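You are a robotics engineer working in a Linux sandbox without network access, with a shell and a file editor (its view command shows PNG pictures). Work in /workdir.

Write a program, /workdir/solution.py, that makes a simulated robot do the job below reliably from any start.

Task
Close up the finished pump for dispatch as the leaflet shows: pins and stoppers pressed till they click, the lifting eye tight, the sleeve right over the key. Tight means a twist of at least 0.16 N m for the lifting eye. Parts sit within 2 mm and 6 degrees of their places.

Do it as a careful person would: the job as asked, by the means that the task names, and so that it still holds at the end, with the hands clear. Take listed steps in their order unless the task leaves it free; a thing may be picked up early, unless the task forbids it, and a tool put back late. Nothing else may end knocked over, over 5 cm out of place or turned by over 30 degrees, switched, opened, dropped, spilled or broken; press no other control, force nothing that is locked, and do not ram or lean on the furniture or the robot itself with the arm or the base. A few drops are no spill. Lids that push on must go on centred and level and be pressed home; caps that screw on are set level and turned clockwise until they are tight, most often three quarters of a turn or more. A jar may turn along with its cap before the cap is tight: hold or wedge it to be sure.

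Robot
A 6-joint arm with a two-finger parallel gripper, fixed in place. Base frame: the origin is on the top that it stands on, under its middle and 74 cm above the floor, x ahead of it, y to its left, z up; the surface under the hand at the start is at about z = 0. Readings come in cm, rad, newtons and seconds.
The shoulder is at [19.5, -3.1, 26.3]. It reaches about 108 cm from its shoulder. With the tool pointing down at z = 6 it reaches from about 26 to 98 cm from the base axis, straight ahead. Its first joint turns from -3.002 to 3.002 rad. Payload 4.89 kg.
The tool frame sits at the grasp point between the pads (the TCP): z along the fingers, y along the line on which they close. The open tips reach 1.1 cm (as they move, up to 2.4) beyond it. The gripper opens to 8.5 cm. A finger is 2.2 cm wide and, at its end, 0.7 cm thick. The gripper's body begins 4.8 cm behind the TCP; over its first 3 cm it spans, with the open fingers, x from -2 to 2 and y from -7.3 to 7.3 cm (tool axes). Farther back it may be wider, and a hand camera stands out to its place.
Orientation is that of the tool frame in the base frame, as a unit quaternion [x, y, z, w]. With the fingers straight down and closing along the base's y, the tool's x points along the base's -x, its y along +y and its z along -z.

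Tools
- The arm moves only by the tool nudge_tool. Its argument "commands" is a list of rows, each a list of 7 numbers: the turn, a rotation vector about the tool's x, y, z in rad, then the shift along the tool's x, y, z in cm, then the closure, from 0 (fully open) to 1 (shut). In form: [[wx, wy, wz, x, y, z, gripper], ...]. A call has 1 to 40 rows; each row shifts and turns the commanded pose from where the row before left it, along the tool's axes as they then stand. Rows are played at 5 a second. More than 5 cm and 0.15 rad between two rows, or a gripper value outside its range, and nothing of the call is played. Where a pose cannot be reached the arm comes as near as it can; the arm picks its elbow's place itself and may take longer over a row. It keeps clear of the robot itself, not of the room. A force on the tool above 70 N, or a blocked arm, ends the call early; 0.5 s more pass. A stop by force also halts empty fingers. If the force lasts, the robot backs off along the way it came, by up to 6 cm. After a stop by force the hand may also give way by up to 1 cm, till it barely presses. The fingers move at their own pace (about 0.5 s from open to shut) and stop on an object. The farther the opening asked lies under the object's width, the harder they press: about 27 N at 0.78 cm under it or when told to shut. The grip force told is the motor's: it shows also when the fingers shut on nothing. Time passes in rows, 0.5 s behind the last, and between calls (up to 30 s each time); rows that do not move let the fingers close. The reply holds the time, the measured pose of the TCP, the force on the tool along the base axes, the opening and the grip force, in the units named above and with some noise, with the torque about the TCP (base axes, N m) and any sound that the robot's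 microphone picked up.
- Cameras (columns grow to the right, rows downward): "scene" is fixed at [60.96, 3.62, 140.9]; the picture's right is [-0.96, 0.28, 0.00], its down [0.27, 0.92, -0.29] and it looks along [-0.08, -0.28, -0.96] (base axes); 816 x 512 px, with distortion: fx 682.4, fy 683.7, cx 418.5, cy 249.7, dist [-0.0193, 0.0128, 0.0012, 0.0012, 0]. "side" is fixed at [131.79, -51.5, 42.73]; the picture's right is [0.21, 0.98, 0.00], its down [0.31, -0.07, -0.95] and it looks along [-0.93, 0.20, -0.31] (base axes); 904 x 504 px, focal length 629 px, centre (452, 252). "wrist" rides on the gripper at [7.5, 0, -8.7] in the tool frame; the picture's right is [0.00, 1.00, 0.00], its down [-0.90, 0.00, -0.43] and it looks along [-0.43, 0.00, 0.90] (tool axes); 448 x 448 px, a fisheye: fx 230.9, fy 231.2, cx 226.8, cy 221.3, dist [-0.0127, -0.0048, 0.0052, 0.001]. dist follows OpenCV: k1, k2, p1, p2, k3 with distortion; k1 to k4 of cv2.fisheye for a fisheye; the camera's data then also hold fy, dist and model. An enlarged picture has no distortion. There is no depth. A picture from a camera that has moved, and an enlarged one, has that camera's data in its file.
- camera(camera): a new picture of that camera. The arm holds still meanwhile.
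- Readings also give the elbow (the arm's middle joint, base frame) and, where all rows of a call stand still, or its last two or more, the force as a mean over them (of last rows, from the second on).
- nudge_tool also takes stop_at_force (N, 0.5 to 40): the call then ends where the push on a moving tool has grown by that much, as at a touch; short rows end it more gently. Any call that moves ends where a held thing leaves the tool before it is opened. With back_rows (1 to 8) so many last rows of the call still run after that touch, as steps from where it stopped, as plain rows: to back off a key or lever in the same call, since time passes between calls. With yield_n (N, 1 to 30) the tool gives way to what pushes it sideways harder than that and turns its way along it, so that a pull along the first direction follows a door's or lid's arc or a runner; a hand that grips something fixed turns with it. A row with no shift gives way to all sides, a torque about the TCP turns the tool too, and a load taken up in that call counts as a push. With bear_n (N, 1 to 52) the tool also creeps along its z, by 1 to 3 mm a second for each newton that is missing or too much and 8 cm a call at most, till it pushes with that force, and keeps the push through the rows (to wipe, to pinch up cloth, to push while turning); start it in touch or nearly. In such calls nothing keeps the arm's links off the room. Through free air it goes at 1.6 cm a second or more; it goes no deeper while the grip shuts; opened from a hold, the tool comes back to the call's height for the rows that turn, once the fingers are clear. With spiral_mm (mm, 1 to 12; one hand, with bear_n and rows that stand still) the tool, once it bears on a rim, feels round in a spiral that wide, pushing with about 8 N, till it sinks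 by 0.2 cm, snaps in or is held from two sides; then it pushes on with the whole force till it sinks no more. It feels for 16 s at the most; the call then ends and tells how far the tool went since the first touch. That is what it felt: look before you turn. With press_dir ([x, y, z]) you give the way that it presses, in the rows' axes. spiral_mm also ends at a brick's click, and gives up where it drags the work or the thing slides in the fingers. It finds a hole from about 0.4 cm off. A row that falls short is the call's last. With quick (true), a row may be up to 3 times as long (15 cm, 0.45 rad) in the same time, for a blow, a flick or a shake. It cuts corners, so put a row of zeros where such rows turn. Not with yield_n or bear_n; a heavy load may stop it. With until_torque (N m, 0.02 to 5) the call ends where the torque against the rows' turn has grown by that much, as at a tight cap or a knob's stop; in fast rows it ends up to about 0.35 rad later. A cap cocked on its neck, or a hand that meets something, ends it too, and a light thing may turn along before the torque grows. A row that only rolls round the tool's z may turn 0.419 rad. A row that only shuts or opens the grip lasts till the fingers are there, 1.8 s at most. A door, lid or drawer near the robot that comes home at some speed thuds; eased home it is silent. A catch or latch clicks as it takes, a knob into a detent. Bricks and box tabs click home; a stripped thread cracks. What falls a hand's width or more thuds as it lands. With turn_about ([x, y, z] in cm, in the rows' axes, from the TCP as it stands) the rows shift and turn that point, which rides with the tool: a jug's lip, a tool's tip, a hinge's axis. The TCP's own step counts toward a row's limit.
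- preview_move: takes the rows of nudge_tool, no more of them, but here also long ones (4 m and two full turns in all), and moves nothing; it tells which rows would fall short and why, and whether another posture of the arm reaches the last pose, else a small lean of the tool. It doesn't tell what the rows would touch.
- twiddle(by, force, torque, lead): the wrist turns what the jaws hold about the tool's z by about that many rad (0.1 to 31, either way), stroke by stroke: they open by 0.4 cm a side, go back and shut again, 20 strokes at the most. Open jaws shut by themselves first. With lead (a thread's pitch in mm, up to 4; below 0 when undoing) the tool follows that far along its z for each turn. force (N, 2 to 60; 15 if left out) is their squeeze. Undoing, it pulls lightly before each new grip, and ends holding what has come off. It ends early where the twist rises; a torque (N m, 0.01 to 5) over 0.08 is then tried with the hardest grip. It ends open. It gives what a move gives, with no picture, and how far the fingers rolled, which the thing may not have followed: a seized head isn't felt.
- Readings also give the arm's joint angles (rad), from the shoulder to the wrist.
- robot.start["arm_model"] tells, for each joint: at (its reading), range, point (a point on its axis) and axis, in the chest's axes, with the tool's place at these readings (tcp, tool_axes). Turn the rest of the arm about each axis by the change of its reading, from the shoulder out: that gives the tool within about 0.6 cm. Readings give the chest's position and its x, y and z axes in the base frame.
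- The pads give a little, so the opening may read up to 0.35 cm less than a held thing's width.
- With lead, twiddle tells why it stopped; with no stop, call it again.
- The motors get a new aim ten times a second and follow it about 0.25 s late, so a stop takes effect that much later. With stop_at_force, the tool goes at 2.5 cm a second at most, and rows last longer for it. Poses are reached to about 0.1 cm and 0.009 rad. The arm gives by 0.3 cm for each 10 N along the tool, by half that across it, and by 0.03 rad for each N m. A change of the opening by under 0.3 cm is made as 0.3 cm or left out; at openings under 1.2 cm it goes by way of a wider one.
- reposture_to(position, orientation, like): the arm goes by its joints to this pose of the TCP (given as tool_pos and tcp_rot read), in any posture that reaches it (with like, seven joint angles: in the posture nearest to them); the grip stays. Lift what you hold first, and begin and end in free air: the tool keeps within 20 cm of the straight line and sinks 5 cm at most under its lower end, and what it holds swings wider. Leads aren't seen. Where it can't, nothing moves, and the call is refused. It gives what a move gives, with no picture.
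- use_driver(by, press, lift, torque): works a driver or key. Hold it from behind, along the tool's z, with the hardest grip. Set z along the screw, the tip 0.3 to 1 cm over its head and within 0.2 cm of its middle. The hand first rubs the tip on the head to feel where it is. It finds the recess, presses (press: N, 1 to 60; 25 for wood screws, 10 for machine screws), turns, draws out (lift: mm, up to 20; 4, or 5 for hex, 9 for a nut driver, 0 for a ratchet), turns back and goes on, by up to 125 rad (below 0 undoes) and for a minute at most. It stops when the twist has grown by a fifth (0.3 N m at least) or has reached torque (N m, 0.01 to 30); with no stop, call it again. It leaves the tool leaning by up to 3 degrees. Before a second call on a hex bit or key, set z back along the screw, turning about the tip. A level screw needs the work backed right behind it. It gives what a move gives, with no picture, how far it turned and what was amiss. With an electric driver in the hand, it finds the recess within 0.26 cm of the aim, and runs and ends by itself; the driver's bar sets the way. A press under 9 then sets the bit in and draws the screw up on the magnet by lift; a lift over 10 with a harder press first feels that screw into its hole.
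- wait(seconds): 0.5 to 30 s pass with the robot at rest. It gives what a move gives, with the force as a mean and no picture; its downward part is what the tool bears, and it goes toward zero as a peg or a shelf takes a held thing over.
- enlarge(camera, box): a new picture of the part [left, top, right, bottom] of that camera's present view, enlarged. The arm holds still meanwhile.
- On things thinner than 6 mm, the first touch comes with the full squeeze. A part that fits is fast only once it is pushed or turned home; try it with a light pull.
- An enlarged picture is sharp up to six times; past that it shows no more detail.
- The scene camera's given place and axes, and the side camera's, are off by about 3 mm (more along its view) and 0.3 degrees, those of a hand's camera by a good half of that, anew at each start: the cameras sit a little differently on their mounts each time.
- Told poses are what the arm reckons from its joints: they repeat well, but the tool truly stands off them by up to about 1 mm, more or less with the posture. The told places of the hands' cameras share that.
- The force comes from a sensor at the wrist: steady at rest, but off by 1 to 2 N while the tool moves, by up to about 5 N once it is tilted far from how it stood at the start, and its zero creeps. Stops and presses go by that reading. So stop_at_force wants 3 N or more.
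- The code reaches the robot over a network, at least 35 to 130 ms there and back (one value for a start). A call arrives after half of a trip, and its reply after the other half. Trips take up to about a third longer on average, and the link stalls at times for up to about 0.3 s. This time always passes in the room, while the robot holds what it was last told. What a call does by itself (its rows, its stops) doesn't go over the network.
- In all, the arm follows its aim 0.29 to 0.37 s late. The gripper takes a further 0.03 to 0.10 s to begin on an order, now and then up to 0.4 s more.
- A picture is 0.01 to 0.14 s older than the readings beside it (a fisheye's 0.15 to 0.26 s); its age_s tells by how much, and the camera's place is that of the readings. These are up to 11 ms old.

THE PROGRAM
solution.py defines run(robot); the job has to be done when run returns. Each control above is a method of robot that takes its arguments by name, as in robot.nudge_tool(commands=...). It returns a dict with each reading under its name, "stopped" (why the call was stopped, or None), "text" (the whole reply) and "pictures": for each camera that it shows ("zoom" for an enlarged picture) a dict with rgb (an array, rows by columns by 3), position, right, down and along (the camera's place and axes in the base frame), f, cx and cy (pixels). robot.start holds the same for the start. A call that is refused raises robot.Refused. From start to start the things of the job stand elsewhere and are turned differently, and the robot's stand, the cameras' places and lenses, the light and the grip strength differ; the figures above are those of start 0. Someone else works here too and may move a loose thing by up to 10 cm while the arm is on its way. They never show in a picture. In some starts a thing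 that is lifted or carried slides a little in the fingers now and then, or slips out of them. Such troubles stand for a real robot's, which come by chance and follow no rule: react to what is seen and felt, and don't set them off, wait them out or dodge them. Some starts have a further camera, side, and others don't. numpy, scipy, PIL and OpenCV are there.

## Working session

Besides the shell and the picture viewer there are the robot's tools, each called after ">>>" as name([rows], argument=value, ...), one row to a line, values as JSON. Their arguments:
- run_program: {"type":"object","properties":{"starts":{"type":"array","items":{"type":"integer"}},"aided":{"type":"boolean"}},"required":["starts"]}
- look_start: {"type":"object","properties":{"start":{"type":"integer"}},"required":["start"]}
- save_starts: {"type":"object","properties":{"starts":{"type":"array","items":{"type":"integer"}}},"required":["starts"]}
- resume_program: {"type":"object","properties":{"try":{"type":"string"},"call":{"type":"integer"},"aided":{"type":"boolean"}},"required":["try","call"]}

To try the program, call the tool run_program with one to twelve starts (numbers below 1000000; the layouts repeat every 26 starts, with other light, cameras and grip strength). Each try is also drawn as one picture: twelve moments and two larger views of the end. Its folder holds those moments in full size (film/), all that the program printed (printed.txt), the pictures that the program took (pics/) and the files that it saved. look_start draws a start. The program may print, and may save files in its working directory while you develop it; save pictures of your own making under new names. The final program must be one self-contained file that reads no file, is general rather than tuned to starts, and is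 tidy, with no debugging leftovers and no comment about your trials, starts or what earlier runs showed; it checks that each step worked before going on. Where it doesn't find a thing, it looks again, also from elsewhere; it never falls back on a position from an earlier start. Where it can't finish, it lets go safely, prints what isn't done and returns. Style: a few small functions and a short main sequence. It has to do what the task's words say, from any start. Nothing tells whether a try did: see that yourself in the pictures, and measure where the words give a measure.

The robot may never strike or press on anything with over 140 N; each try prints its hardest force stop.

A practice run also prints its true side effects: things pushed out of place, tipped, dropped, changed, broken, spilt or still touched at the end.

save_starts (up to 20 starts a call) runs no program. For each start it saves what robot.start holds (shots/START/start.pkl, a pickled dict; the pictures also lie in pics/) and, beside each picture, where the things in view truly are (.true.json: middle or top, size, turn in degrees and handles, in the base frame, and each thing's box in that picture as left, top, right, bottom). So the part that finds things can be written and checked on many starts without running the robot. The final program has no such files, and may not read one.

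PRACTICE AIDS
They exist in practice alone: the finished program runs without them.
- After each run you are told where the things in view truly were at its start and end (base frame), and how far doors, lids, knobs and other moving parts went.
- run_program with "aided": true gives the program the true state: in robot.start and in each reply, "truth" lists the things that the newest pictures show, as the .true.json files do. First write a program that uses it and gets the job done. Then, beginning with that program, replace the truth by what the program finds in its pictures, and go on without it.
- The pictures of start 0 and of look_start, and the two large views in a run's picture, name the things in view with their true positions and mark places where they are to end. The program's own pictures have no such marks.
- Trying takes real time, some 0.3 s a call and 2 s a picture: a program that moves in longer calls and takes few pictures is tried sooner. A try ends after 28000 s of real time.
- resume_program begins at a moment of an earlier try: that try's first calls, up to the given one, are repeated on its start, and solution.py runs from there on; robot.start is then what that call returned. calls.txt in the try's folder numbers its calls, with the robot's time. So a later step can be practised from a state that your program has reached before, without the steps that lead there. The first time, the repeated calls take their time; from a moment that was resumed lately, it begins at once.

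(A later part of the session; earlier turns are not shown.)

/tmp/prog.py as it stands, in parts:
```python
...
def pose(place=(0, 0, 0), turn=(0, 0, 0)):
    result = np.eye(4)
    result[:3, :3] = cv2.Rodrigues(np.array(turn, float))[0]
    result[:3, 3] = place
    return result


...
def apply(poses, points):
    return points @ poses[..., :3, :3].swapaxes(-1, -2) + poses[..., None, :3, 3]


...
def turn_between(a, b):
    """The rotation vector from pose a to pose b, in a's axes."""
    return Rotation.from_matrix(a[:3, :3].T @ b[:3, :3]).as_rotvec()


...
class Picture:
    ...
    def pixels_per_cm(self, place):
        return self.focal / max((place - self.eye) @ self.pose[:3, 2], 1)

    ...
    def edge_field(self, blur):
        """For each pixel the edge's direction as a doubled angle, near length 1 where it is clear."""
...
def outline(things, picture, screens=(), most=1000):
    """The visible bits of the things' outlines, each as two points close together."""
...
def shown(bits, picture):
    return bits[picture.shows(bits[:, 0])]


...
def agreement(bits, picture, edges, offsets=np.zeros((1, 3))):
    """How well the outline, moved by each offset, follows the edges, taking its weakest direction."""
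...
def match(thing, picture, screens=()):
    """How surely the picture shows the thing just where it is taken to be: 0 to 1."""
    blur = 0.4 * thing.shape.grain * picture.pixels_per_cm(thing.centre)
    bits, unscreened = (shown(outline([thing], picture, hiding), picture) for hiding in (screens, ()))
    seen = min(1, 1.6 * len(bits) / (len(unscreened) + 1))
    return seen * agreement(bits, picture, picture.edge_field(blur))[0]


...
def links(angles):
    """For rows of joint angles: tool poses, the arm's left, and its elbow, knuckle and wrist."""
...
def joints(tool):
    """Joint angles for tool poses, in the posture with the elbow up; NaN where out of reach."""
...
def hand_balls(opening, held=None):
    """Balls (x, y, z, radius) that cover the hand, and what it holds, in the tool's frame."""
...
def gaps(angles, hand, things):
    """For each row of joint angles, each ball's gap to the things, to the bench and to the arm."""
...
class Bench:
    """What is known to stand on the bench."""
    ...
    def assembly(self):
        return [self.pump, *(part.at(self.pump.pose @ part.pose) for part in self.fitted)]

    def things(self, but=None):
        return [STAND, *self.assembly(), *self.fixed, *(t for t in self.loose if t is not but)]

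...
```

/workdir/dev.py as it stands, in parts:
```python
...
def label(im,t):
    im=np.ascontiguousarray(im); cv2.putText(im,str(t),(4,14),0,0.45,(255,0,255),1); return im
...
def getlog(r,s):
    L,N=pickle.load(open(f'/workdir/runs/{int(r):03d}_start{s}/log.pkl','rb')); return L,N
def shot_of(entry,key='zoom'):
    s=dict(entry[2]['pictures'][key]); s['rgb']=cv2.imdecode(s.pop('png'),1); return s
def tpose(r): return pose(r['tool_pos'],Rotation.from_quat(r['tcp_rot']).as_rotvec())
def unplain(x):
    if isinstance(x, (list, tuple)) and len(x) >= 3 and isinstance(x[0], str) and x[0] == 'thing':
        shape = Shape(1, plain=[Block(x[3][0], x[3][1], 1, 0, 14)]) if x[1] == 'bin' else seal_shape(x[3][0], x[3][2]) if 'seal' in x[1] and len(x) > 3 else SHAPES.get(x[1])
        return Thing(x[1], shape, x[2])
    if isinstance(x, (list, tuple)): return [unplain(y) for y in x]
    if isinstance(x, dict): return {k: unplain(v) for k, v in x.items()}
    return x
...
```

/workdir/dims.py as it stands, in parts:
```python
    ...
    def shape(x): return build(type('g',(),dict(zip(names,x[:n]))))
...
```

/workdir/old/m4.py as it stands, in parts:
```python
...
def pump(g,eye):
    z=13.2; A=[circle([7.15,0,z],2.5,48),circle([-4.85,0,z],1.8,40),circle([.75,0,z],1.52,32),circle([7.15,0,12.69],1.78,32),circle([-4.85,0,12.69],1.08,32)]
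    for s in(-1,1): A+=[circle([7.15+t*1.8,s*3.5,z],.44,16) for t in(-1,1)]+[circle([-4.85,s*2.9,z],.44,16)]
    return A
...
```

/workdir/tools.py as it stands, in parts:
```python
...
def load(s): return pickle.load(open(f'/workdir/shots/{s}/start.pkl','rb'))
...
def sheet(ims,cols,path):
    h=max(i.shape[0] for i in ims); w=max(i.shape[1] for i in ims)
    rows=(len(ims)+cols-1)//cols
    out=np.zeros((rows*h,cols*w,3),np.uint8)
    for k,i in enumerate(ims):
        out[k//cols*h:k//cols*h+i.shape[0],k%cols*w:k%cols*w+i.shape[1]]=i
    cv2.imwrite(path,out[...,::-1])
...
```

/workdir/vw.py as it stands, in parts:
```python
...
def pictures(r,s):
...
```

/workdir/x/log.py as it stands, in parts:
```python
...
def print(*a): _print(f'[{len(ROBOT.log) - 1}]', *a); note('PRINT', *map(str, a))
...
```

View /workdir/v/a.png

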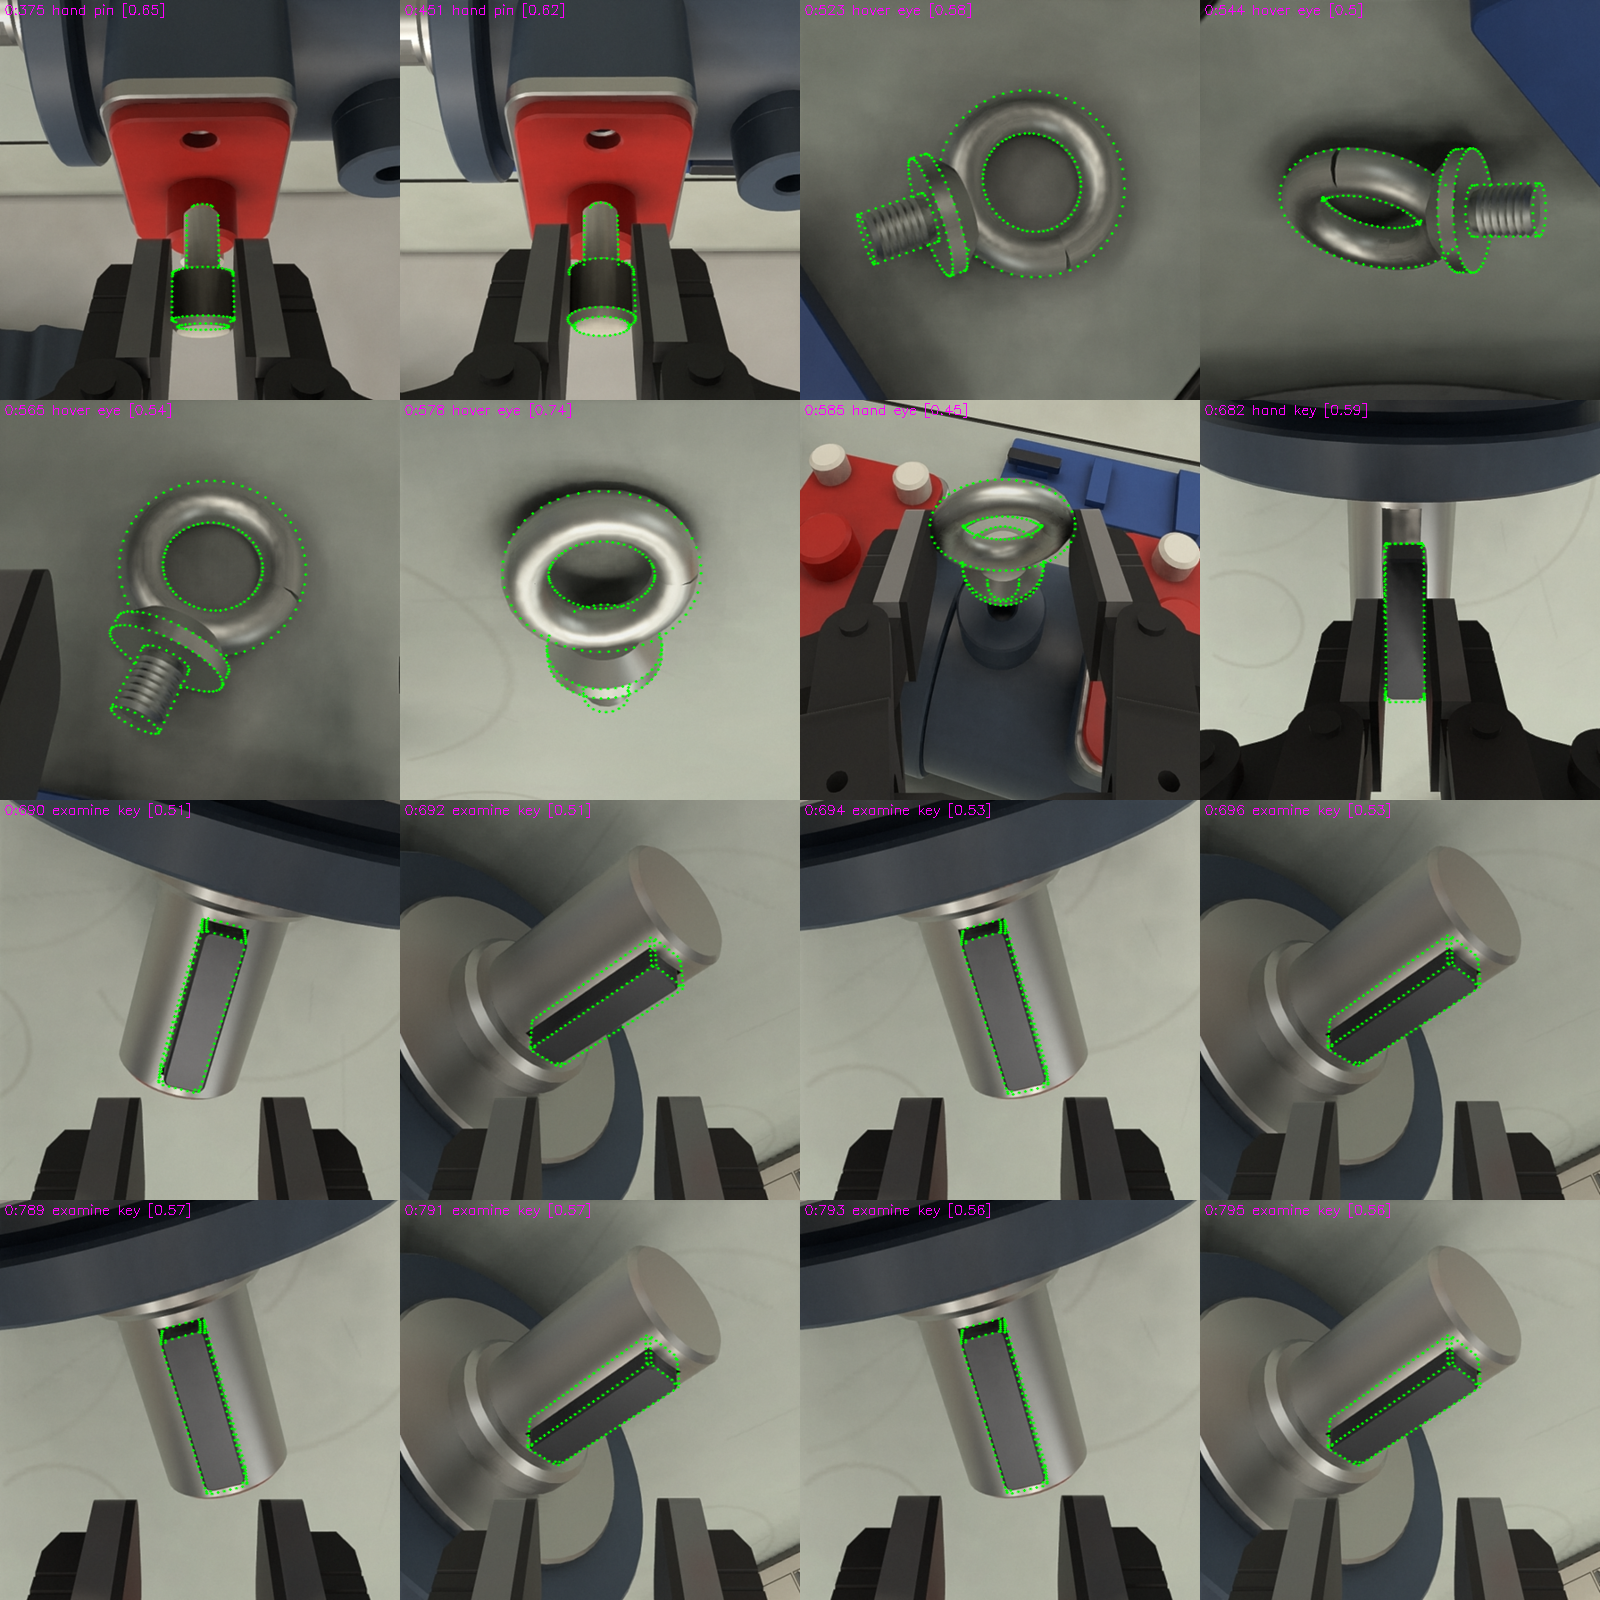

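```bash
cd /workdir; export OPENBLAS_NUM_THREADS=1; python - <<'E'
from dev import *
ims=[]
def P(r,s,n):
    im=cv2.imread(f'runs/{r}_start{s}/pics/{n:03d}_zoom.png')[...,::-1]; k=400/im.shape[0]; im=cv2.resize(im,None,fx=k,fy=k); x=(im.shape[1]-400)//2
    return label(im[:,x:x+400],f'{s}:{n}')
import os
print(sorted(os.listdir('runs/024_start7/pics'))[-60::2])
for n in (157,180,271): ims.append(P('024',3,n))
for n in (437,440,443,450,457,459,461,463,465):
    try: ims.append(P('024',7,n))
    except Exception as e: print(n,'none')
sheet(ims,4,'v/a.png')
L,N=getlog('024',0)
for i in (302,303,329,330,525,526,546,547,48): print(i,L[i][0],{k:(np.array(v).shape if k=='commands' else v) for k,v in L[i][1].items()},L[i][2].get('tool_pos'),L[i][2].get('ft_force'),L[i][2].get('stopped'))
L,N=getlog('024',3)
for i in (108,109,110): print(i,L[i][2]['text'])
E
```

```text
['492_zoom.json', '495_zoom.json', '502_zoom.json', '509_zoom.json', '512_zoom.json', '514_zoom.json', '516_zoom.json', '518_zoom.json', '521_zoom.json', '527_zoom.json', '537_zoom.json', '539_zoom.json', '541_zoom.json', '543_zoom.json', '546_zoom.json', '553_zoom.json', '561_zoom.json', '564_zoom.json', '566_zoom.json', '567_zoom.json', '568_zoom.json', '569_zoom.json', '571_zoom.json', '574_zoom.json', '580_zoom.json', '591_zoom.json', '593_zoom.json', '595_zoom.json', '597_zoom.json', '600_zoom.json'][ WARN:0@0.283] global loadsave.cpp:275 findDecoder imread_('runs/024_start3/pics/271_zoom.png'): can't open/read file: check file path/integrity
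Traceback (most recent call last):
  File "<stdin>", line 8, in <module>
  File "<stdin>", line 4, in P
TypeError: 'NoneType' object is not subscriptable
```

View /workdir/v/a.png

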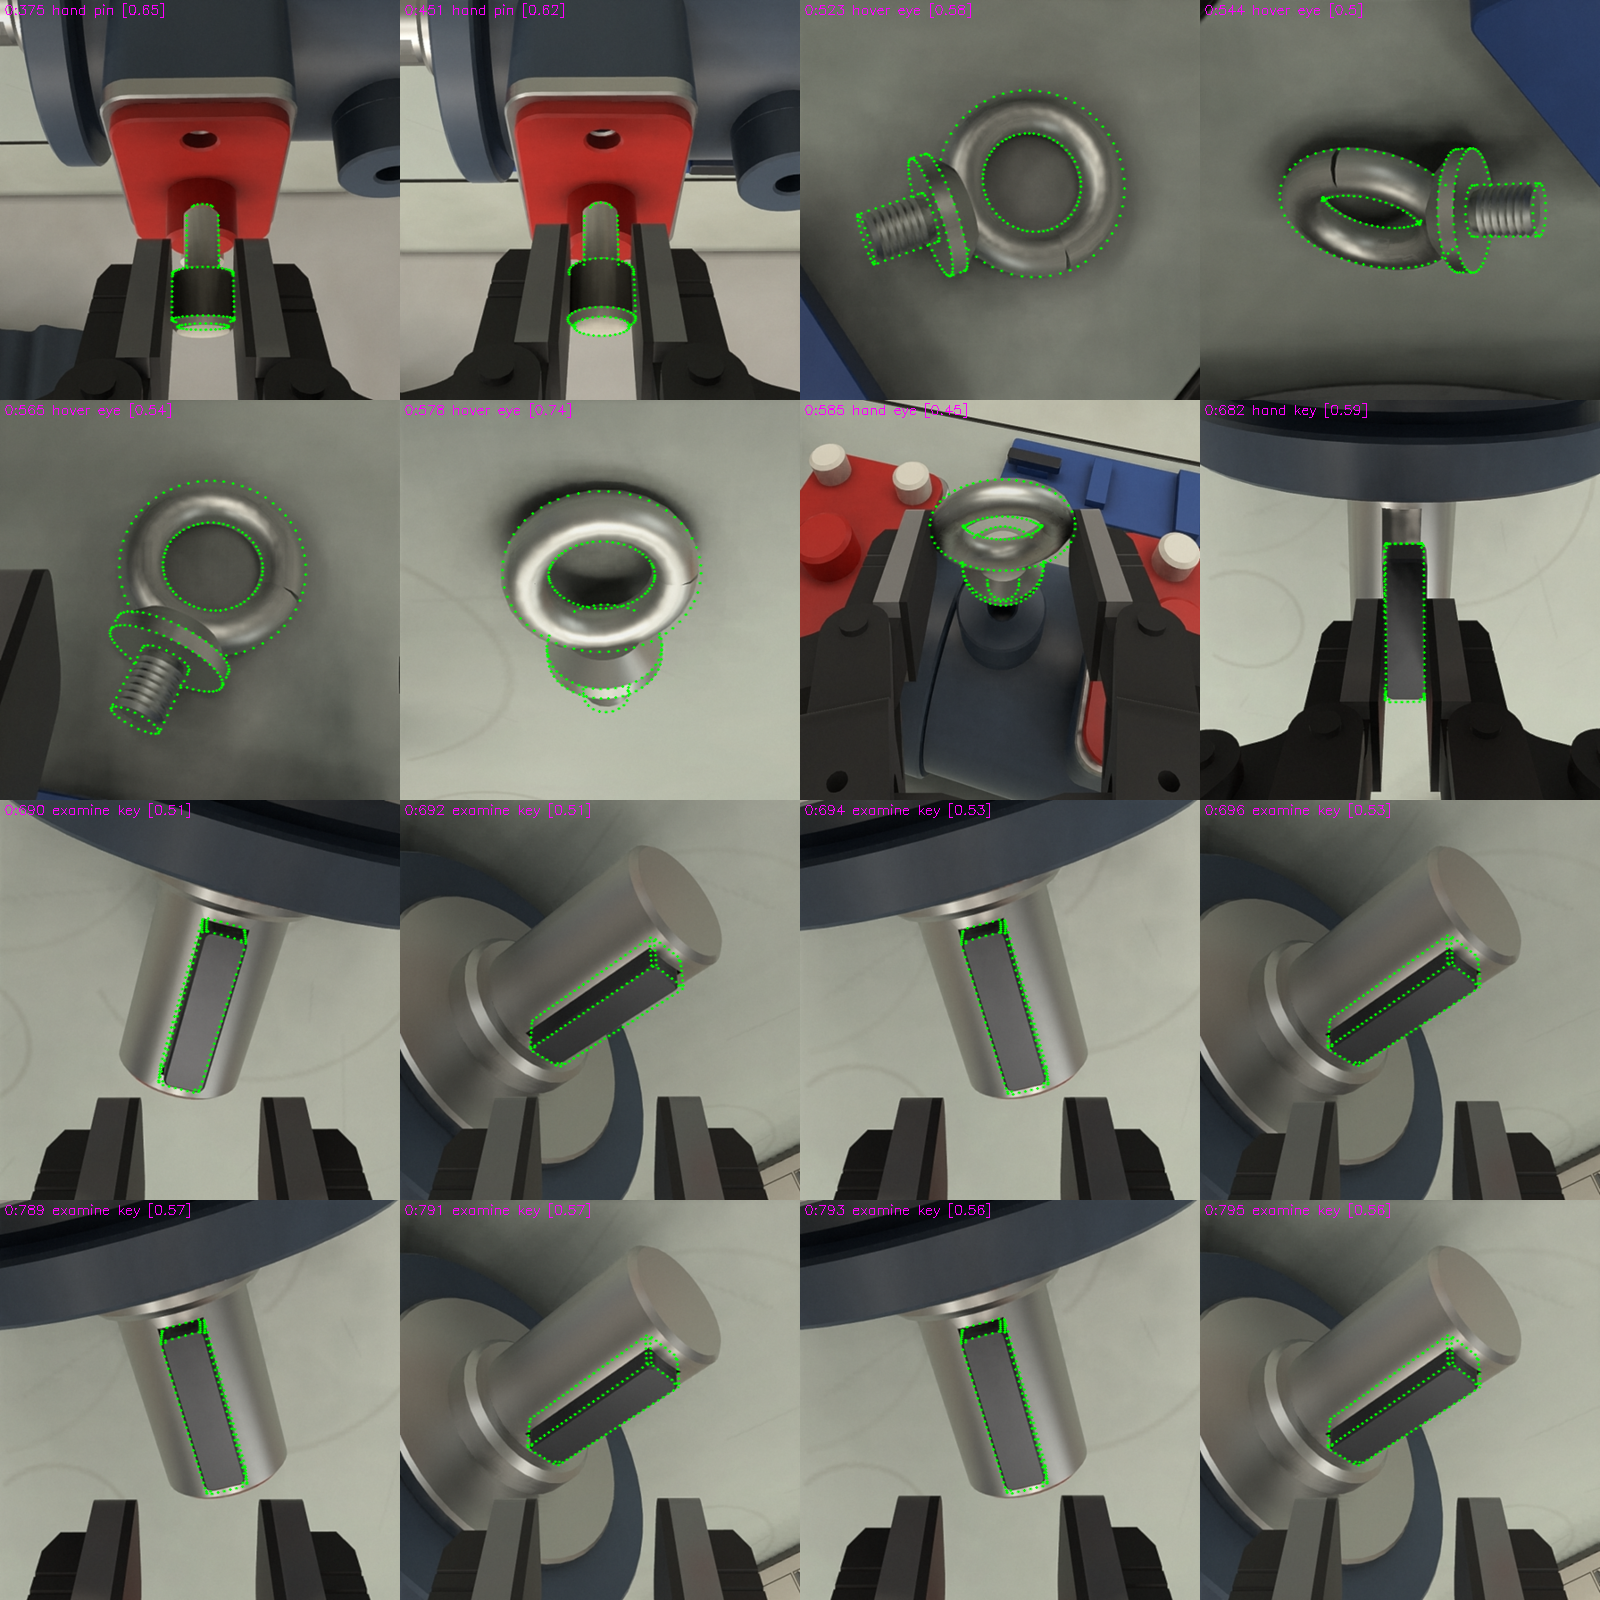

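```bash
cd /workdir; export OPENBLAS_NUM_THREADS=1; rm v/a.png; python - <<'E'
from dev import *
import os
ims=[]
def sq(im,t):
    k=320/im.shape[0]; im=cv2.resize(im,None,fx=k,fy=k); x=(im.shape[1]-320)//2
    return label(im[:,x:x+320],t)
L,N=getlog('024',3)
for n in (157,180,271): ims.append(sq(shot_of(L[n])['rgb'],n))
calls=[int(l.split()[0]) for l in open('runs/024_start7/calls.txt') if 'enlarge' in l]
files=sorted(f for f in os.listdir('runs/024_start7/pics') if f.endswith('zoom.png'))
print(len(calls),len(files))
for c,f in zip(calls,files):
    if 434<c<490: ims.append(sq(cv2.imread('runs/024_start7/pics/'+f)[...,::-1],f'7:{c}'))
sheet(ims,5,'v/a.png')
for i in (108,109,110): print(i,L[i][2]['text'])
L,N=getlog('024',0)
for i in (302,303,329,330,525,526,546,547,48): print(i,L[i][0],{k:(np.array(v).shape if k=='commands' else v) for k,v in L[i][1].items()},L[i][2].get('tool_pos'),L[i][2].get('ft_force'),L[i][2].get('stopped'))
E
```

```text
122 122
108 t: 232.4
tool_pos: [49.86, 17.4, 3.99]
tcp_rot: [0.813, 0.582, -0.001, 0.002]
ft_force: [0.5, 0.7, 0.0]
mean force: [0.09, 0.65, 0.21]
torque: [-0.09, 0.06, 0.01]
gripper_width: 1.99
gripper_force: 35.6
joint angles: [0.093, 0.476, 0.0, 2.25, 2.726, 1.574, 1.991]
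elbow: [25.41, 2.48, 64.1]
joints allow a turn about the tool's z of: [1.047, -5.061]
chest position: [-0.03, 0.01, 26.28]
chest axes: [[1.0, 0.0, 0.0], [0.0, 1.0, 0.0], [0.0, 0.0, 1.0]]
109 t: 233.6
tool_pos: [49.87, 17.39, 7.44]
tcp_rot: [0.813, 0.582, -0.001, 0.002]
ft_force: [0.2, 0.8, -0.7]
torque: [-0.11, 0.04, -0.04]
gripper_width: 1.99
gripper_force: 35.7
joint angles: [0.093, 0.384, 0.0, 2.241, 2.623, 1.576, 1.991]
elbow: [21.82, 2.19, 65.69]
joints allow a turn about the tool's z of: [1.047, -5.061]
chest position: [-0.03, 0.01, 26.28]
chest axes: [[1.0, 0.0, 0.0], [0.0, 1.0, 0.0], [0.0, 0.0, 1.0]]
110 t: 236.1
tool_pos: [53.38, 12.07, 19.25]
tcp_rot: [0.483, 0.875, 0.0, -0.001]
ft_force: [-0.2, 0.6, -0.8]
torque: [-0.09, -0.03, -0.03]
gripper_width: 1.23
gripper_force: 0.1
joint angles: [-0.028, 0.157, 0.0, 2.1, 2.257, 1.569, 0.979]
elbow: [12.7, 0.5, 68.3]
joints allow a turn about the tool's z of: [1.92, -4.014]
chest position: [-0.03, 0.01, 26.28]
chest axes: [[1.0, 0.0, 0.0], [0.0, 1.0, 0.0], [0.0, 0.0, 1.0]]
stopped in row 10: the held thing left the tool; the commanded pose is now the measured one
302 nudge_tool {'commands': (2, 7)} [61.79, -49.16, 4.44] [-0.1, 2.5, -1.0] None
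303 nudge_tool {'commands': (10, 7), 'stop_at_force': 5} [62.02, -49.64, 3.17] [-0.8, 2.5, -1.3] None
329 nudge_tool {'commands': (2, 7)} [61.95, -49.05, 4.43] [-0.4, 2.6, -1.3] None
330 nudge_tool {'commands': (10, 7), 'stop_at_force': 5} [61.91, -49.67, 3.2] [-0.6, 2.9, -0.6] None
525 nudge_tool {'commands': (2, 7)} [23.04, -2.03, 4.16] [0.3, 0.4, 1.2] None
526 nudge_tool {'commands': (10, 7), 'stop_at_force': 5} [22.64, -1.88, 3.25] [0.2, 0.4, 0.9] stopped in row 8: the force on the tool changed by as much as was asked; the commanded pose now lies on the row's line, as far along as the tool got
546 nudge_tool {'commands': (2, 7)} [23.07, -2.02, 4.16] [0.3, -0.1, 0.8] None
547 nudge_tool {'commands': (10, 7), 'stop_at_force': 5} [22.68, -1.88, 3.28] [-0.2, 0.5, 0.8] stopped in row 8: the force on the tool changed by as much as was asked; the commanded pose now lies on the row's line, as far along as the tool got
48 nudge_tool {'commands': (1, 7)} [59.22, -38.22, 3.32] [-0.3, -0.2, 0.8] None
```

View /workdir/v/a.png

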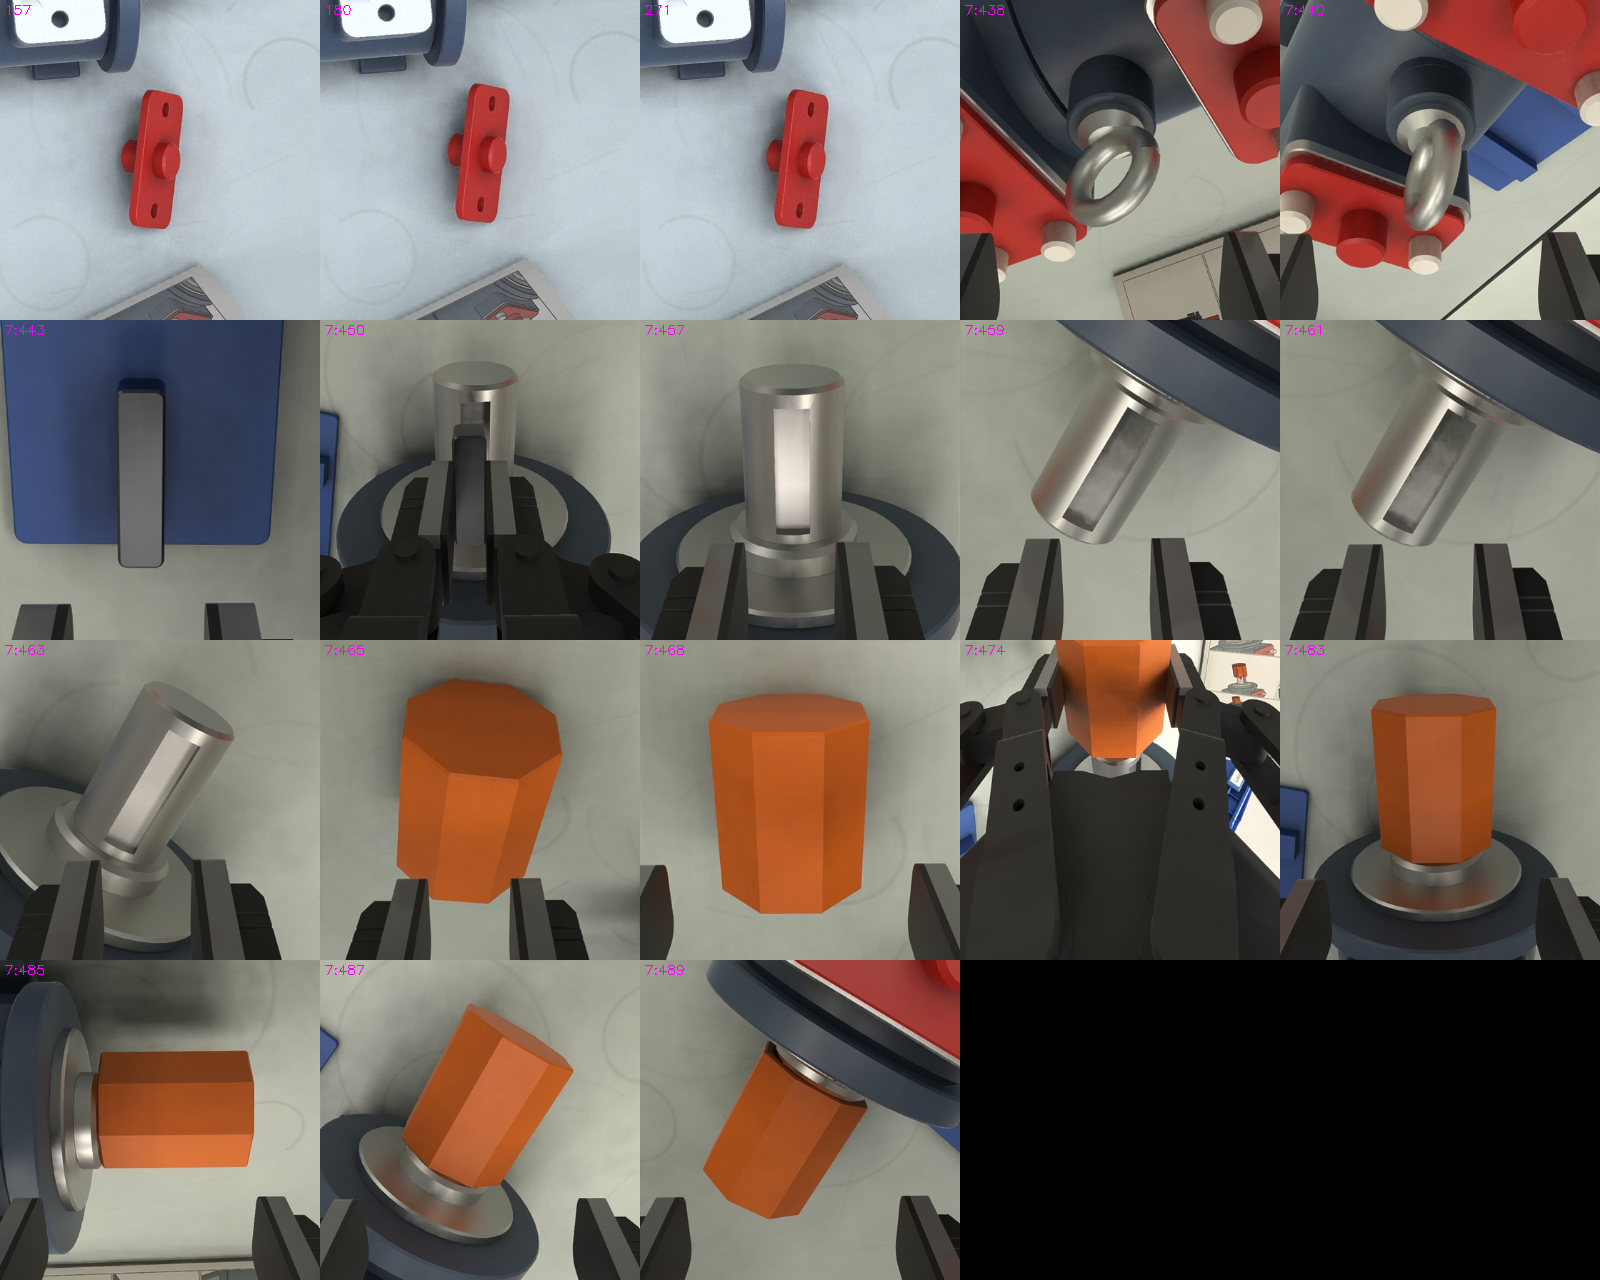

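```bash
cd /workdir; export OPENBLAS_NUM_THREADS=1; python - <<'E'
from dev import *
def trace(r,s):
    L,N=getlog(r,s); C=tpose(L[0][2]); out=[]
    for i,(n,k,rep) in enumerate(L):
        if n!='nudge_tool': continue
        for row in k['commands']: C=C@pose(row[3:6],row[:3])
        M=tpose(rep)
        if rep['stopped'] or 'bear_n' in k or 'yield_n' in k: C=M; out.append((i,None,None,rep,k)); continue
        out.append((i,(inv(C)@M)[:3,3],turn_between(C,M),rep,k))
    return out
o=trace('024',0)
for i,e,t,rep,k in o:
    if 292<=i<=305 or 325<=i<=332 or 43<=i<=48: print(i,e,t,len(k['commands']),np.array(k['commands']).sum(0)[3:6],rep['joint angles'],rep['ft_force'])
L,N=getlog('024',0); print(L[303][2]['text'])
E
```

```text
43 [0.057 0.106 0.108] [-0.001 -0.004  0.001] 1 [0. 0. 0.] [0.429, -0.002, 0.0, 1.503, 1.506, 1.569, 0.0] [-0.3, -0.1, -0.5]
44 [-0.069 -0.082 -0.006] [-0.001 -0.003  0.001] 24 [-69.838 -33.029  37.11 ] [-0.829, 0.63, 0.0, 1.67, 2.302, 1.573, 1.557] [-0.7, 0.6, 0.0]
46 [-0.039 -0.098  0.012] [ 0.001 -0.002  0.003] 3 [ 0.056 -0.191  5.362] [-0.827, 0.717, 0.0, 1.693, 2.41, 1.573, 1.566] [-0.2, -0.3, 0.5]
47 [-0.044 -0.079 -0.061] [-0.002 -0.001  0.003] 10 [-0.03   0.017  1.732] [-0.827, 0.747, 0.0, 1.695, 2.443, 1.573, 1.566] [-0.1, 0.2, 0.4]
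48 [-0.044 -0.079 -0.071] [-0.002 -0.001  0.003] 1 [0. 0. 0.] [-0.827, 0.747, 0.0, 1.695, 2.443, 1.573, 1.566] [-0.3, -0.2, 0.8]
292 [-0.105  0.206  0.099] [-0. -0.  0.] 2 [ 0.906 -0.    -3.381] [-1.243, 0.197, 0.0, 2.562, 2.571, 1.747, -0.737] [-0.3, -0.6, -0.3]
293 [-0.101  0.006  0.059] [-0.007  0.001  0.006] 26 [-37.538  13.235  -7.731] [-0.969, 0.958, 0.0, 1.129, 1.878, 1.424, 0.595] [-1.2, -0.9, 0.5]
294 [-0.138  0.028  0.008] [-0.007  0.001  0.006] 2 [-0.168  0.161  1.548] [-0.965, 0.979, 0.0, 1.134, 1.902, 1.424, 0.599] [-0.9, -0.6, 0.9]
295 [-0.1    0.069 -0.055] [-0.004  0.001  0.005] 17 [-0.343 -0.019  1.502] [-0.963, 0.998, 0.0, 1.138, 1.925, 1.424, 0.599] [-0.6, -0.7, 2.3]
296 [-0.103  0.069 -0.045] [-0.004  0.001  0.005] 1 [0. 0. 0.] [-0.963, 0.998, 0.0, 1.138, 1.925, 1.424, 0.599] [-0.5, -0.8, 1.0]
297 [-0.022  0.09  -0.056] [-0. -0.  0.] 3 [ 0.758 -0.016 -6.902] [-0.97, 0.927, 0.0, 1.08, 1.796, 1.424, 0.592] [-0.6, -0.4, 0.2]
298 [-0.027  0.09  -0.036] [-0. -0.  0.] 1 [0. 0. 0.] [-0.97, 0.927, 0.0, 1.08, 1.796, 1.424, 0.592] [-0.9, -0.7, 0.3]
299 [-0.062  0.086  0.094] [0.    0.001 0.006] 11 [ 5.604  0.102 -0.599] [-0.77, 0.787, 0.0, 1.649, 2.819, 1.937, 0.735] [-0.2, 2.4, -1.2]
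301 [-0.053  0.062 -0.014] [-0.001 -0.001  0.005] 3 [1.118 0.011 4.861] [-0.787, 0.887, 0.0, 1.618, 2.896, 1.929, 0.709] [-0.2, 2.5, -0.6]
302 [-0.087 -0.003  0.042] [-0.001 -0.001  0.005] 2 [-0.01   0.023  0.108] [-0.789, 0.888, 0.0, 1.616, 2.897, 1.929, 0.709] [-0.1, 2.5, -1.0]
303 [-0.278  0.159 -0.211] [-0.003 -0.004  0.007] 10 [0.409 0.064 1.594] [-0.791, 0.922, 0.0, 1.597, 2.915, 1.927, 0.705] [-0.8, 2.5, -1.3]
304 [-0.283  0.179 -0.22 ] [-0.003 -0.004  0.007] 1 [0. 0. 0.] [-0.791, 0.922, 0.0, 1.597, 2.915, 1.927, 0.705] [-0.8, 2.6, -1.0]
305 [-0.017  0.038  0.107] [ 0.003 -0.001  0.005] 3 [-1.489 -0.024 -6.596] [-0.77, 0.787, 0.0, 1.653, 2.829, 1.939, 0.733] [-0.3, 1.9, -1.6]
325 [-0.394  0.018  0.096] [-0.     0.002  0.001] 1 [0. 0. 0.] [0.429, 0.007, 0.0, 1.492, 1.499, 1.571, 0.0] [-0.2, -0.1, -0.7]
326 [-0.012 -0.037 -0.036] [-0.    -0.     0.004] 27 [ 37.025 -37.035  56.652] [-0.773, 0.784, 0.0, 1.646, 2.806, 1.941, -2.398] [-0.1, 2.8, -1.4]
328 [-0.061  0.026 -0.017] [-0.    -0.     0.004] 3 [-1.463 -0.267  4.893] [-0.785, 0.888, 0.0, 1.613, 2.887, 1.934, -2.417] [-0.4, 2.2, -0.8]
329 [-0.102 -0.02   0.008] [-0.    -0.     0.004] 2 [ 0.049 -0.064 -0.02 ] [-0.784, 0.89, 0.0, 1.609, 2.885, 1.936, -2.417] [-0.4, 2.6, -1.3]
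330 [ 0.155 -0.029 -0.242] [0.003 0.003 0.005] 10 [-0.334  0.046  1.625] [-0.791, 0.92, 0.0, 1.597, 2.909, 1.932, -2.426] [-0.6, 2.9, -0.6]
331 [ 0.155 -0.029 -0.242] [0.003 0.003 0.005] 1 [0. 0. 0.] [-0.791, 0.92, 0.0, 1.597, 2.909, 1.932, -2.426] [-0.6, 2.4, -0.7]
332 [-0.128  0.046  0.008] [-0.001  0.     0.004] 3 [ 1.494  0.019 -6.597] [-0.768, 0.785, 0.0, 1.651, 2.82, 1.941, -2.398] [-0.6, 2.0, -1.9]
t: 639.4
tool_pos: [62.02, -49.64, 3.17]
tcp_rot: [0.682, 0.683, -0.182, 0.187]
ft_force: [-0.8, 2.5, -1.3]
torque: [-0.43, -0.11, 0.02]
gripper_width: 2.28
gripper_force: 0.1
joint angles: [-0.791, 0.922, 0.0, 1.597, 2.915, 1.927, 0.705]
elbow: [30.28, -23.6, 52.0]
joints allow a turn about the tool's z of: [2.269, -3.665]
the forearm leant on something, up to 30 N
chest position: [-0.02, 0.02, 26.28]
chest axes: [[1.0, 0.0, 0.0005], [0.0, 1.0, -0.0004], [-0.0005, 0.0004, 1.0]]
```

```bash
cd /workdir; export OPENBLAS_NUM_THREADS=1; python - <<'E'
from dev import *
import re,collections
C=collections.Counter()
for f in sorted(glob.glob('runs/02[0-4]*/log.pkl')+glob.glob('runs/01[5-9]*/log.pkl')):
    try: L,N=pickle.load(open(f,'rb'))
    except Exception: continue
    for i,(n,k,r) in enumerate(L):
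        for l in r.get('text','').split('\n'):
            if n=='nudge_tool' and not re.match(r't:|tool_pos|tcp_rot|ft_force|torque|gripper|joint|elbow|chest|mean force',l):
                key=re.sub(r'[-\d.]+','#',l)[:110]; C[key]+=1
                if 'leant' in l or 'touch' in l: print(f,i,l)
for k,v in C.items(): print(v,k)
L,N=getlog('024',0); N=unplain(N)
st=[k['state'] for i,a,k in N if 'state' in k and i<303][-1]; B=Bench(**st['bench'])
for i in (303,330):
    q=joints(tpose(L[i][2])); print(q, L[i][2]['joint angles'])
    tool,left,elbow,knuckle,wrist=links(q); print('elbow',elbow,'knuckle',knuckle,'wrist',wrist, 'in pump frame',apply(inv(B.pump.pose),np.vstack([elbow,knuckle,knuckle+13.4*left,wrist])))
    for t in B.things():
        g=gaps(q,hand_balls(2.3),[t])[0][0]
        if g[-20:].min()<1.9: print(t.name,g[-20:])
    print(gaps(q,hand_balls(2.3),[])[1][0][-20:])
E
ls runs/024_start0/film; grep -n "^30[0-5] " runs/024_start0/calls.txt
```

```text
runs/020_start7/log.pkl 160 the tool went since the first touch: [0.1, -0.52, -1.01]
runs/024_start0/log.pkl 303 the forearm leant on something, up to 30 N
runs/024_start0/log.pkl 304 the forearm leant on something, up to 30 N
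runs/024_start0/log.pkl 305 the forearm leant on something, up to 30 N
runs/024_start0/log.pkl 330 the forearm leant on something, up to 24 N
runs/024_start0/log.pkl 331 the forearm leant on something, up to 24 N
runs/024_start0/log.pkl 332 the forearm leant on something, up to 24 N
runs/024_start0/log.pkl 379 the tool went since the first touch: [-0.11, -0.58, -0.76]
runs/024_start0/log.pkl 455 the tool went since the first touch: [0.03, 0.05, -0.98]
runs/024_start0/log.pkl 481 the tool went since the first touch: [0.09, -0.01, 0.02]
runs/024_start0/log.pkl 507 the tool went since the first touch: [-0.06, -0.01, -0.62]
runs/024_start12/log.pkl 293 the tool went since the first touch: [-0.02, 0.05, -0.58]
runs/024_start3/log.pkl 94 the tool went since the first touch: [-0.03, 0.0, -0.54]
3 stopped in row #: the held thing left the tool; the commanded pose is now the measured one
64 stopped in row #: the force on the tool changed by as much as was asked; the commanded pose now lies on the ro
28 heard: snap
7 the tool went since the first touch: [#, #, #]
7 stopped in row #: it sank and bears again, or is held from two sides; the commanded pose is now the measured o
3 stopped in row #: the torque grew by the amount asked; the commanded pose is now the measured one
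2 stops so far: #, the hardest at # N
1 out of reach, approached as far as the arm can: row # (row #: joint # at its end (# is at the shoulder); short
6 the forearm leant on something, up to # N
1 heard: thud
[[-0.791  0.92   1.599  2.917  1.927  0.705]] [-0.791, 0.922, 0.0, 1.597, 2.915, 1.927, 0.705]
elbow [[ 29.77  -24.053  52.042]] knuckle [[ 45.836 -40.31   20.195]] wrist [[ 61.846 -37.447  24.073]] in pump frame [[ 21.89   -4.516  52.057]
 [ -0.964  -4.391  20.208]
 [ -1.039 -17.791  20.21 ]
 [-10.257 -17.738  24.087]]
small cover [1.365 2.592 3.    3.    3.    3.    3.    2.    2.    2.    2.    2.    2.    2.    2.    2.    2.    2.    2.    2.   ]
pin [1.21  2.414 3.    3.    3.    3.    3.    2.    2.    2.    2.    2.    2.    2.    2.    2.    2.    2.    2.    2.   ]
[15.195 15.195 15.195 15.195 15.195 17.134 19.073 46.042 42.062 38.081 34.1   30.119 26.138 22.157 18.176 46.042 41.752 37.462 33.171 28.881]
[[-0.791  0.919  1.597  2.909  1.931 -2.426]] [-0.791, 0.92, 0.0, 1.597, 2.909, 1.932, -2.426]
elbow [[ 29.744 -24.034  52.084]] knuckle [[ 45.871 -40.357  20.302]] wrist [[ 61.897 -37.513  24.125]] in pump frame [[ 21.922  -4.511  52.099]
 [ -1.022  -4.382  20.315]
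 [ -1.099 -17.782  20.316]
 [-10.34  -17.728  24.139]]
small cover [1.416 2.664 3.    3.    3.    3.    3.    2.    2.    2.    2.    2.    2.    2.    2.    2.    2.    2.    2.    2.   ]
pin [1.269 2.458 3.    3.    3.    3.    3.    2.    2.    2.    2.    2.    2.    2.    2.    2.    2.    2.    2.    2.   ]
[15.302 15.302 15.302 15.302 15.302 17.214 19.125 46.084 42.112 38.139 34.166 30.193 26.22  22.248 18.275 46.084 41.787 37.49  33.192 28.895]
00_0s.png
01_68s.png
02_111s.png
03_191s.png
04_302s.png
05_473s.png
06_668s.png
07_921s.png
08_1146s.png
09_1411s.png
10_1652s.png
11_2014s.png
300:300 633.9 s enlarge
301:301 635.4 s nudge_tool
302:302 636.6 s nudge_tool
303:303 639.4 s nudge_tool
304:304 640.4 s nudge_tool
305:305 641.8 s nudge_tool
```

```bash
cd /workdir; export OPENBLAS_NUM_THREADS=1; cat x/e4.py | head -30; python - <<'E'
from dev import *
import collections
emp=[];seal=collections.defaultdict(list)
for r,s in (('024',0),('024',12),('024',3),('023',0),('020',7)):
    L,N=getlog(r,s)
    for i,(n,k,rep) in enumerate(L):
        if n=='nudge_tool':
            c=k['commands'][-1][6]; w=8.5*(1-c)
            if abs(w-3.36)<0.01 or abs(w-2.38)<0.01: seal[r,s,round(w,1)].append((rep['gripper_force']))
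            elif c<0.95 and abs(rep['gripper_width']-w)<0.15: emp.append(rep['gripper_force'])
print(collections.Counter(emp))
for k,v in seal.items(): print(k,v)
from vw import pictures
for s in (0,12):
    L,N=getlog('024',s); N=unplain(N); out=[]
    st=[(i,k['state']) for i,a,k in N if 'state' in k]
    for i,a,k,p in pictures('024',s):
        if a[0] in('hand','examine'):
            B=Bench(**[x for j,x in st if j<i][-1]['bench']); scr=[k['thing'],*B.assembly()[1:]]
            bits=shown(outline([B.pump],p,scr),p)
            if len(bits)<5: out.append(f'{a[0][0]}{a[1][:7]}:none'); continue
            m=agreement(bits,p,p.edge_field(0.4*0.35*p.pixels_per_cm(k['thing'].centre)))[0]
            off=[agreement(bits,p,p.edge_field(0.4*0.35*p.pixels_per_cm(k['thing'].centre)),np.array([o]))[0] for o in ((2,1,0),(-3,2,0))]
            out.append(f'{a[0][0]}:{a[1][:7]}:{m:.2f}/{max(off):.2f}')
    print(' '.join(out))
E
```

```text
def say(arm, t):
    r = [e for e in ROBOT.log if e[0] == 'nudge_tool'][-1][2]; print(t, r.get('mean force', r['ft_force']), r['torque'], r['gripper_width'], arm.stopped and arm.stopped[:60])
def true(arm, bench, name):
    arm.scene_picture(bench.pump.centre, 25)
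    for t in ROBOT.log[-1][2].get('truth', []):
        if name in t['name']: print('   TRUTH', t['name'], t['centre'], t['yaw'], t['tilt'])
def experiment(arm, bench):
    _fill(arm, bench, SEATS[13])
    part, plan = choose(bench, SEATS[14], [])
    pick_up(arm, bench, part, plan); say(arm, 'up')
    kind = KINDS['sleeve']; goal = plan.goal
    def tool_at(out): return goal @ pose(out * Z) @ inv(arm.held.pose)
    def where(t): say(arm, t); print('   ', (inv(goal) @ arm.pose @ arm.held.pose)[:3, 3], turn_between(goal, arm.pose @ arm.held.pose))
    arm.travel(tool_at(kind.entry + LOOKOUT), bench.things())
    goal = line_up(arm, bench, plan.hold, goal); print(goal)
    arm.settle(tool_at(kind.entry + 0.5)); where('before')
    arm.feel(tool_at(1.5), 8, 0.3); where('1.5'); true(arm, bench, 'sleeve')
    for out in (1.2, 1.0, 0.8, 0.6, 0.4, 0.2, 0, -0.2):
        arm.move(tool_at(out)); arm.send(np.zeros((3, 6))); where(out)
        if norm(arm.force) > 14: break
    true(arm, bench, 'sleeve')
    arm.move(tool_at(1.5))
    for k in range(2):
        arm.send(np.zeros((15, 6)), bear_n=8, yield_n=2, press_dir=[*map(float, -goal[:3, 2] @ arm.pose[:3, :3])]); arm.aim = arm.pose; where('bear')
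    true(arm, bench, 'sleeve')
    arm.hand_picture(goal[:3, 3], 6)
    let_go(arm, plan.hold); arm.hand_picture(goal[:3, 3], 6)
    true(arm, bench, 'sleeve'); true(arm, bench, 'key')
Counter({0.1: 374, 0.0: 359, 0.2: 52})
('024', 0, 3.4) [0.4, 1.7, 1.3, 1.2, 1.1, 1.7, 1.1, 0.7]
('024', 0, 2.4) [1.9, 2.1, 2.2, 2.2, 1.3, 2.0]
('024', 12, 3.4) [1.5, 0.6, 1.2, 1.6, 1.1, 1.0]
('024', 12, 2.4) [2.4, 2.8, 1.9, 3.0, 2.3, 2.0, 1.9]
('024', 3, 3.4) [1.9, 1.8, 1.7, 1.2, 1.3, 2.0]
('024', 3, 2.4) [2.2, 2.0, 1.9, 2.0, 1.6, 2.2]
('023', 0, 3.4) [1.5, 1.4, 1.4, 1.1, 1.4]
('023', 0, 2.4) [2.1, 1.9, 1.7, 1.8, 1.5, 1.8]
e:large s:0.72/0.03 e:large s:0.70/-0.01 h:large s:0.46/0.01 e:large s:0.63/0.04 e:large s:0.67/0.03 h:small s:0.45/0.05 e:small s:0.48/-0.01 e:small s:0.55/-0.00 h:large c:0.49/0.09 e:large c:0.74/0.02 e:large c:0.69/0.03 h:small c:0.46/0.01 e:small c:0.63/0.06 e:small c:0.43/0.00 h:pin:0.50/0.00 e:pin:0.52/0.04 e:pin:0.32/0.08 h:pin:0.64/0.00 e:pin:0.62/0.02 e:pin:0.68/-0.03 h:pin:0.58/-0.04 e:pin:0.38/0.02 e:pin:0.40/-0.08 h:pin:0.35/0.01 e:pin:0.62/-0.00 e:pin:0.63/-0.01 h:pin:0.51/0.34 e:pin:0.62/0.02 e:pin:0.69/-0.01 e:pin:0.68/-0.04 e:pin:0.51/-0.04 e:pin:0.49/-0.02 e:pin:0.48/-0.00 h:pin:0.51/-0.02 e:pin:0.51/0.01 e:pin:0.50/0.01 e:pin:0.50/0.01 e:pin:0.51/0.01 e:pin:0.48/0.01 e:pin:0.51/0.01 h:pin:0.47/-0.04 e:pin:0.56/-0.08 e:pin:0.57/-0.01 h:stopper:0.45/0.01 e:stopper:0.34/0.02 e:stopper:0.51/-0.04 h:stopper:0.57/0.00 e:stopper:0.69/0.00 e:stopper:0.14/-0.03 e:eye:0.64/0.05 e:eye:0.59/-0.05 e:eye:0.64/0.05 e:eye:0.59/-0.06 h:eye:0.10/0.05 e:eye:0.29/-0.02 e:eye:0.32/-0.04 e:eye:0.38/0.01 e:eye:0.31/-0.05 h:key:0.44/0.01 e:key:0.63/-0.04 e:key:0.37/-0.01 e:key:0.66/0.06 e:key:0.38/-0.00 e:key:0.66/0.06 e:key:0.36/0.00 e:key:0.66/0.06 e:key:0.36/-0.01 h:sleeve:0.08/0.03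 e:sleeve:0.56/0.01 e:sleeve:0.47/0.04
h:large s:0.44/0.06 e:large s:0.57/-0.07 e:large s:0.69/-0.06 h:small s:0.36/-0.01 e:small s:0.54/-0.01 e:small s:0.50/-0.06 h:large c:0.58/0.07 e:large c:0.70/0.10 e:large c:0.81/0.01 h:small c:0.52/-0.04 e:small c:0.71/-0.12 e:small c:0.65/-0.21 h:pin:0.47/-0.04 e:pin:0.40/0.09 e:pin:0.36/-0.02 h:pin:0.39/-0.03 e:pin:0.61/0.02 e:pin:0.64/-0.02 h:pin:0.57/0.11 e:pin:0.59/0.10 e:pin:0.56/0.02 h:pin:0.42/0.09 e:pin:0.46/0.03 e:pin:0.62/0.19 h:pin:0.40/-0.02 e:pin:0.47/-0.05 e:pin:0.59/0.02 h:pin:0.40/-0.00 e:pin:0.65/0.00 e:pin:0.55/-0.08 h:stopper:0.21/0.02 e:stopper:0.28/0.03 e:stopper:0.44/-0.03 h:stopper:0.24/-0.01 e:stopper:0.36/-0.02 e:stopper:0.43/-0.07 h:eye:0.35/-0.06 e:eye:0.20/-0.03 e:eye:0.29/-0.04 e:eye:0.28/-0.08 e:eye:0.19/0.03 h:key:0.41/-0.04 e:key:0.48/-0.16 e:key:0.38/-0.01 h:sleeve:0.05/-0.03 e:sleeve:0.40/-0.02 e:sleeve:0.74/0.04
```

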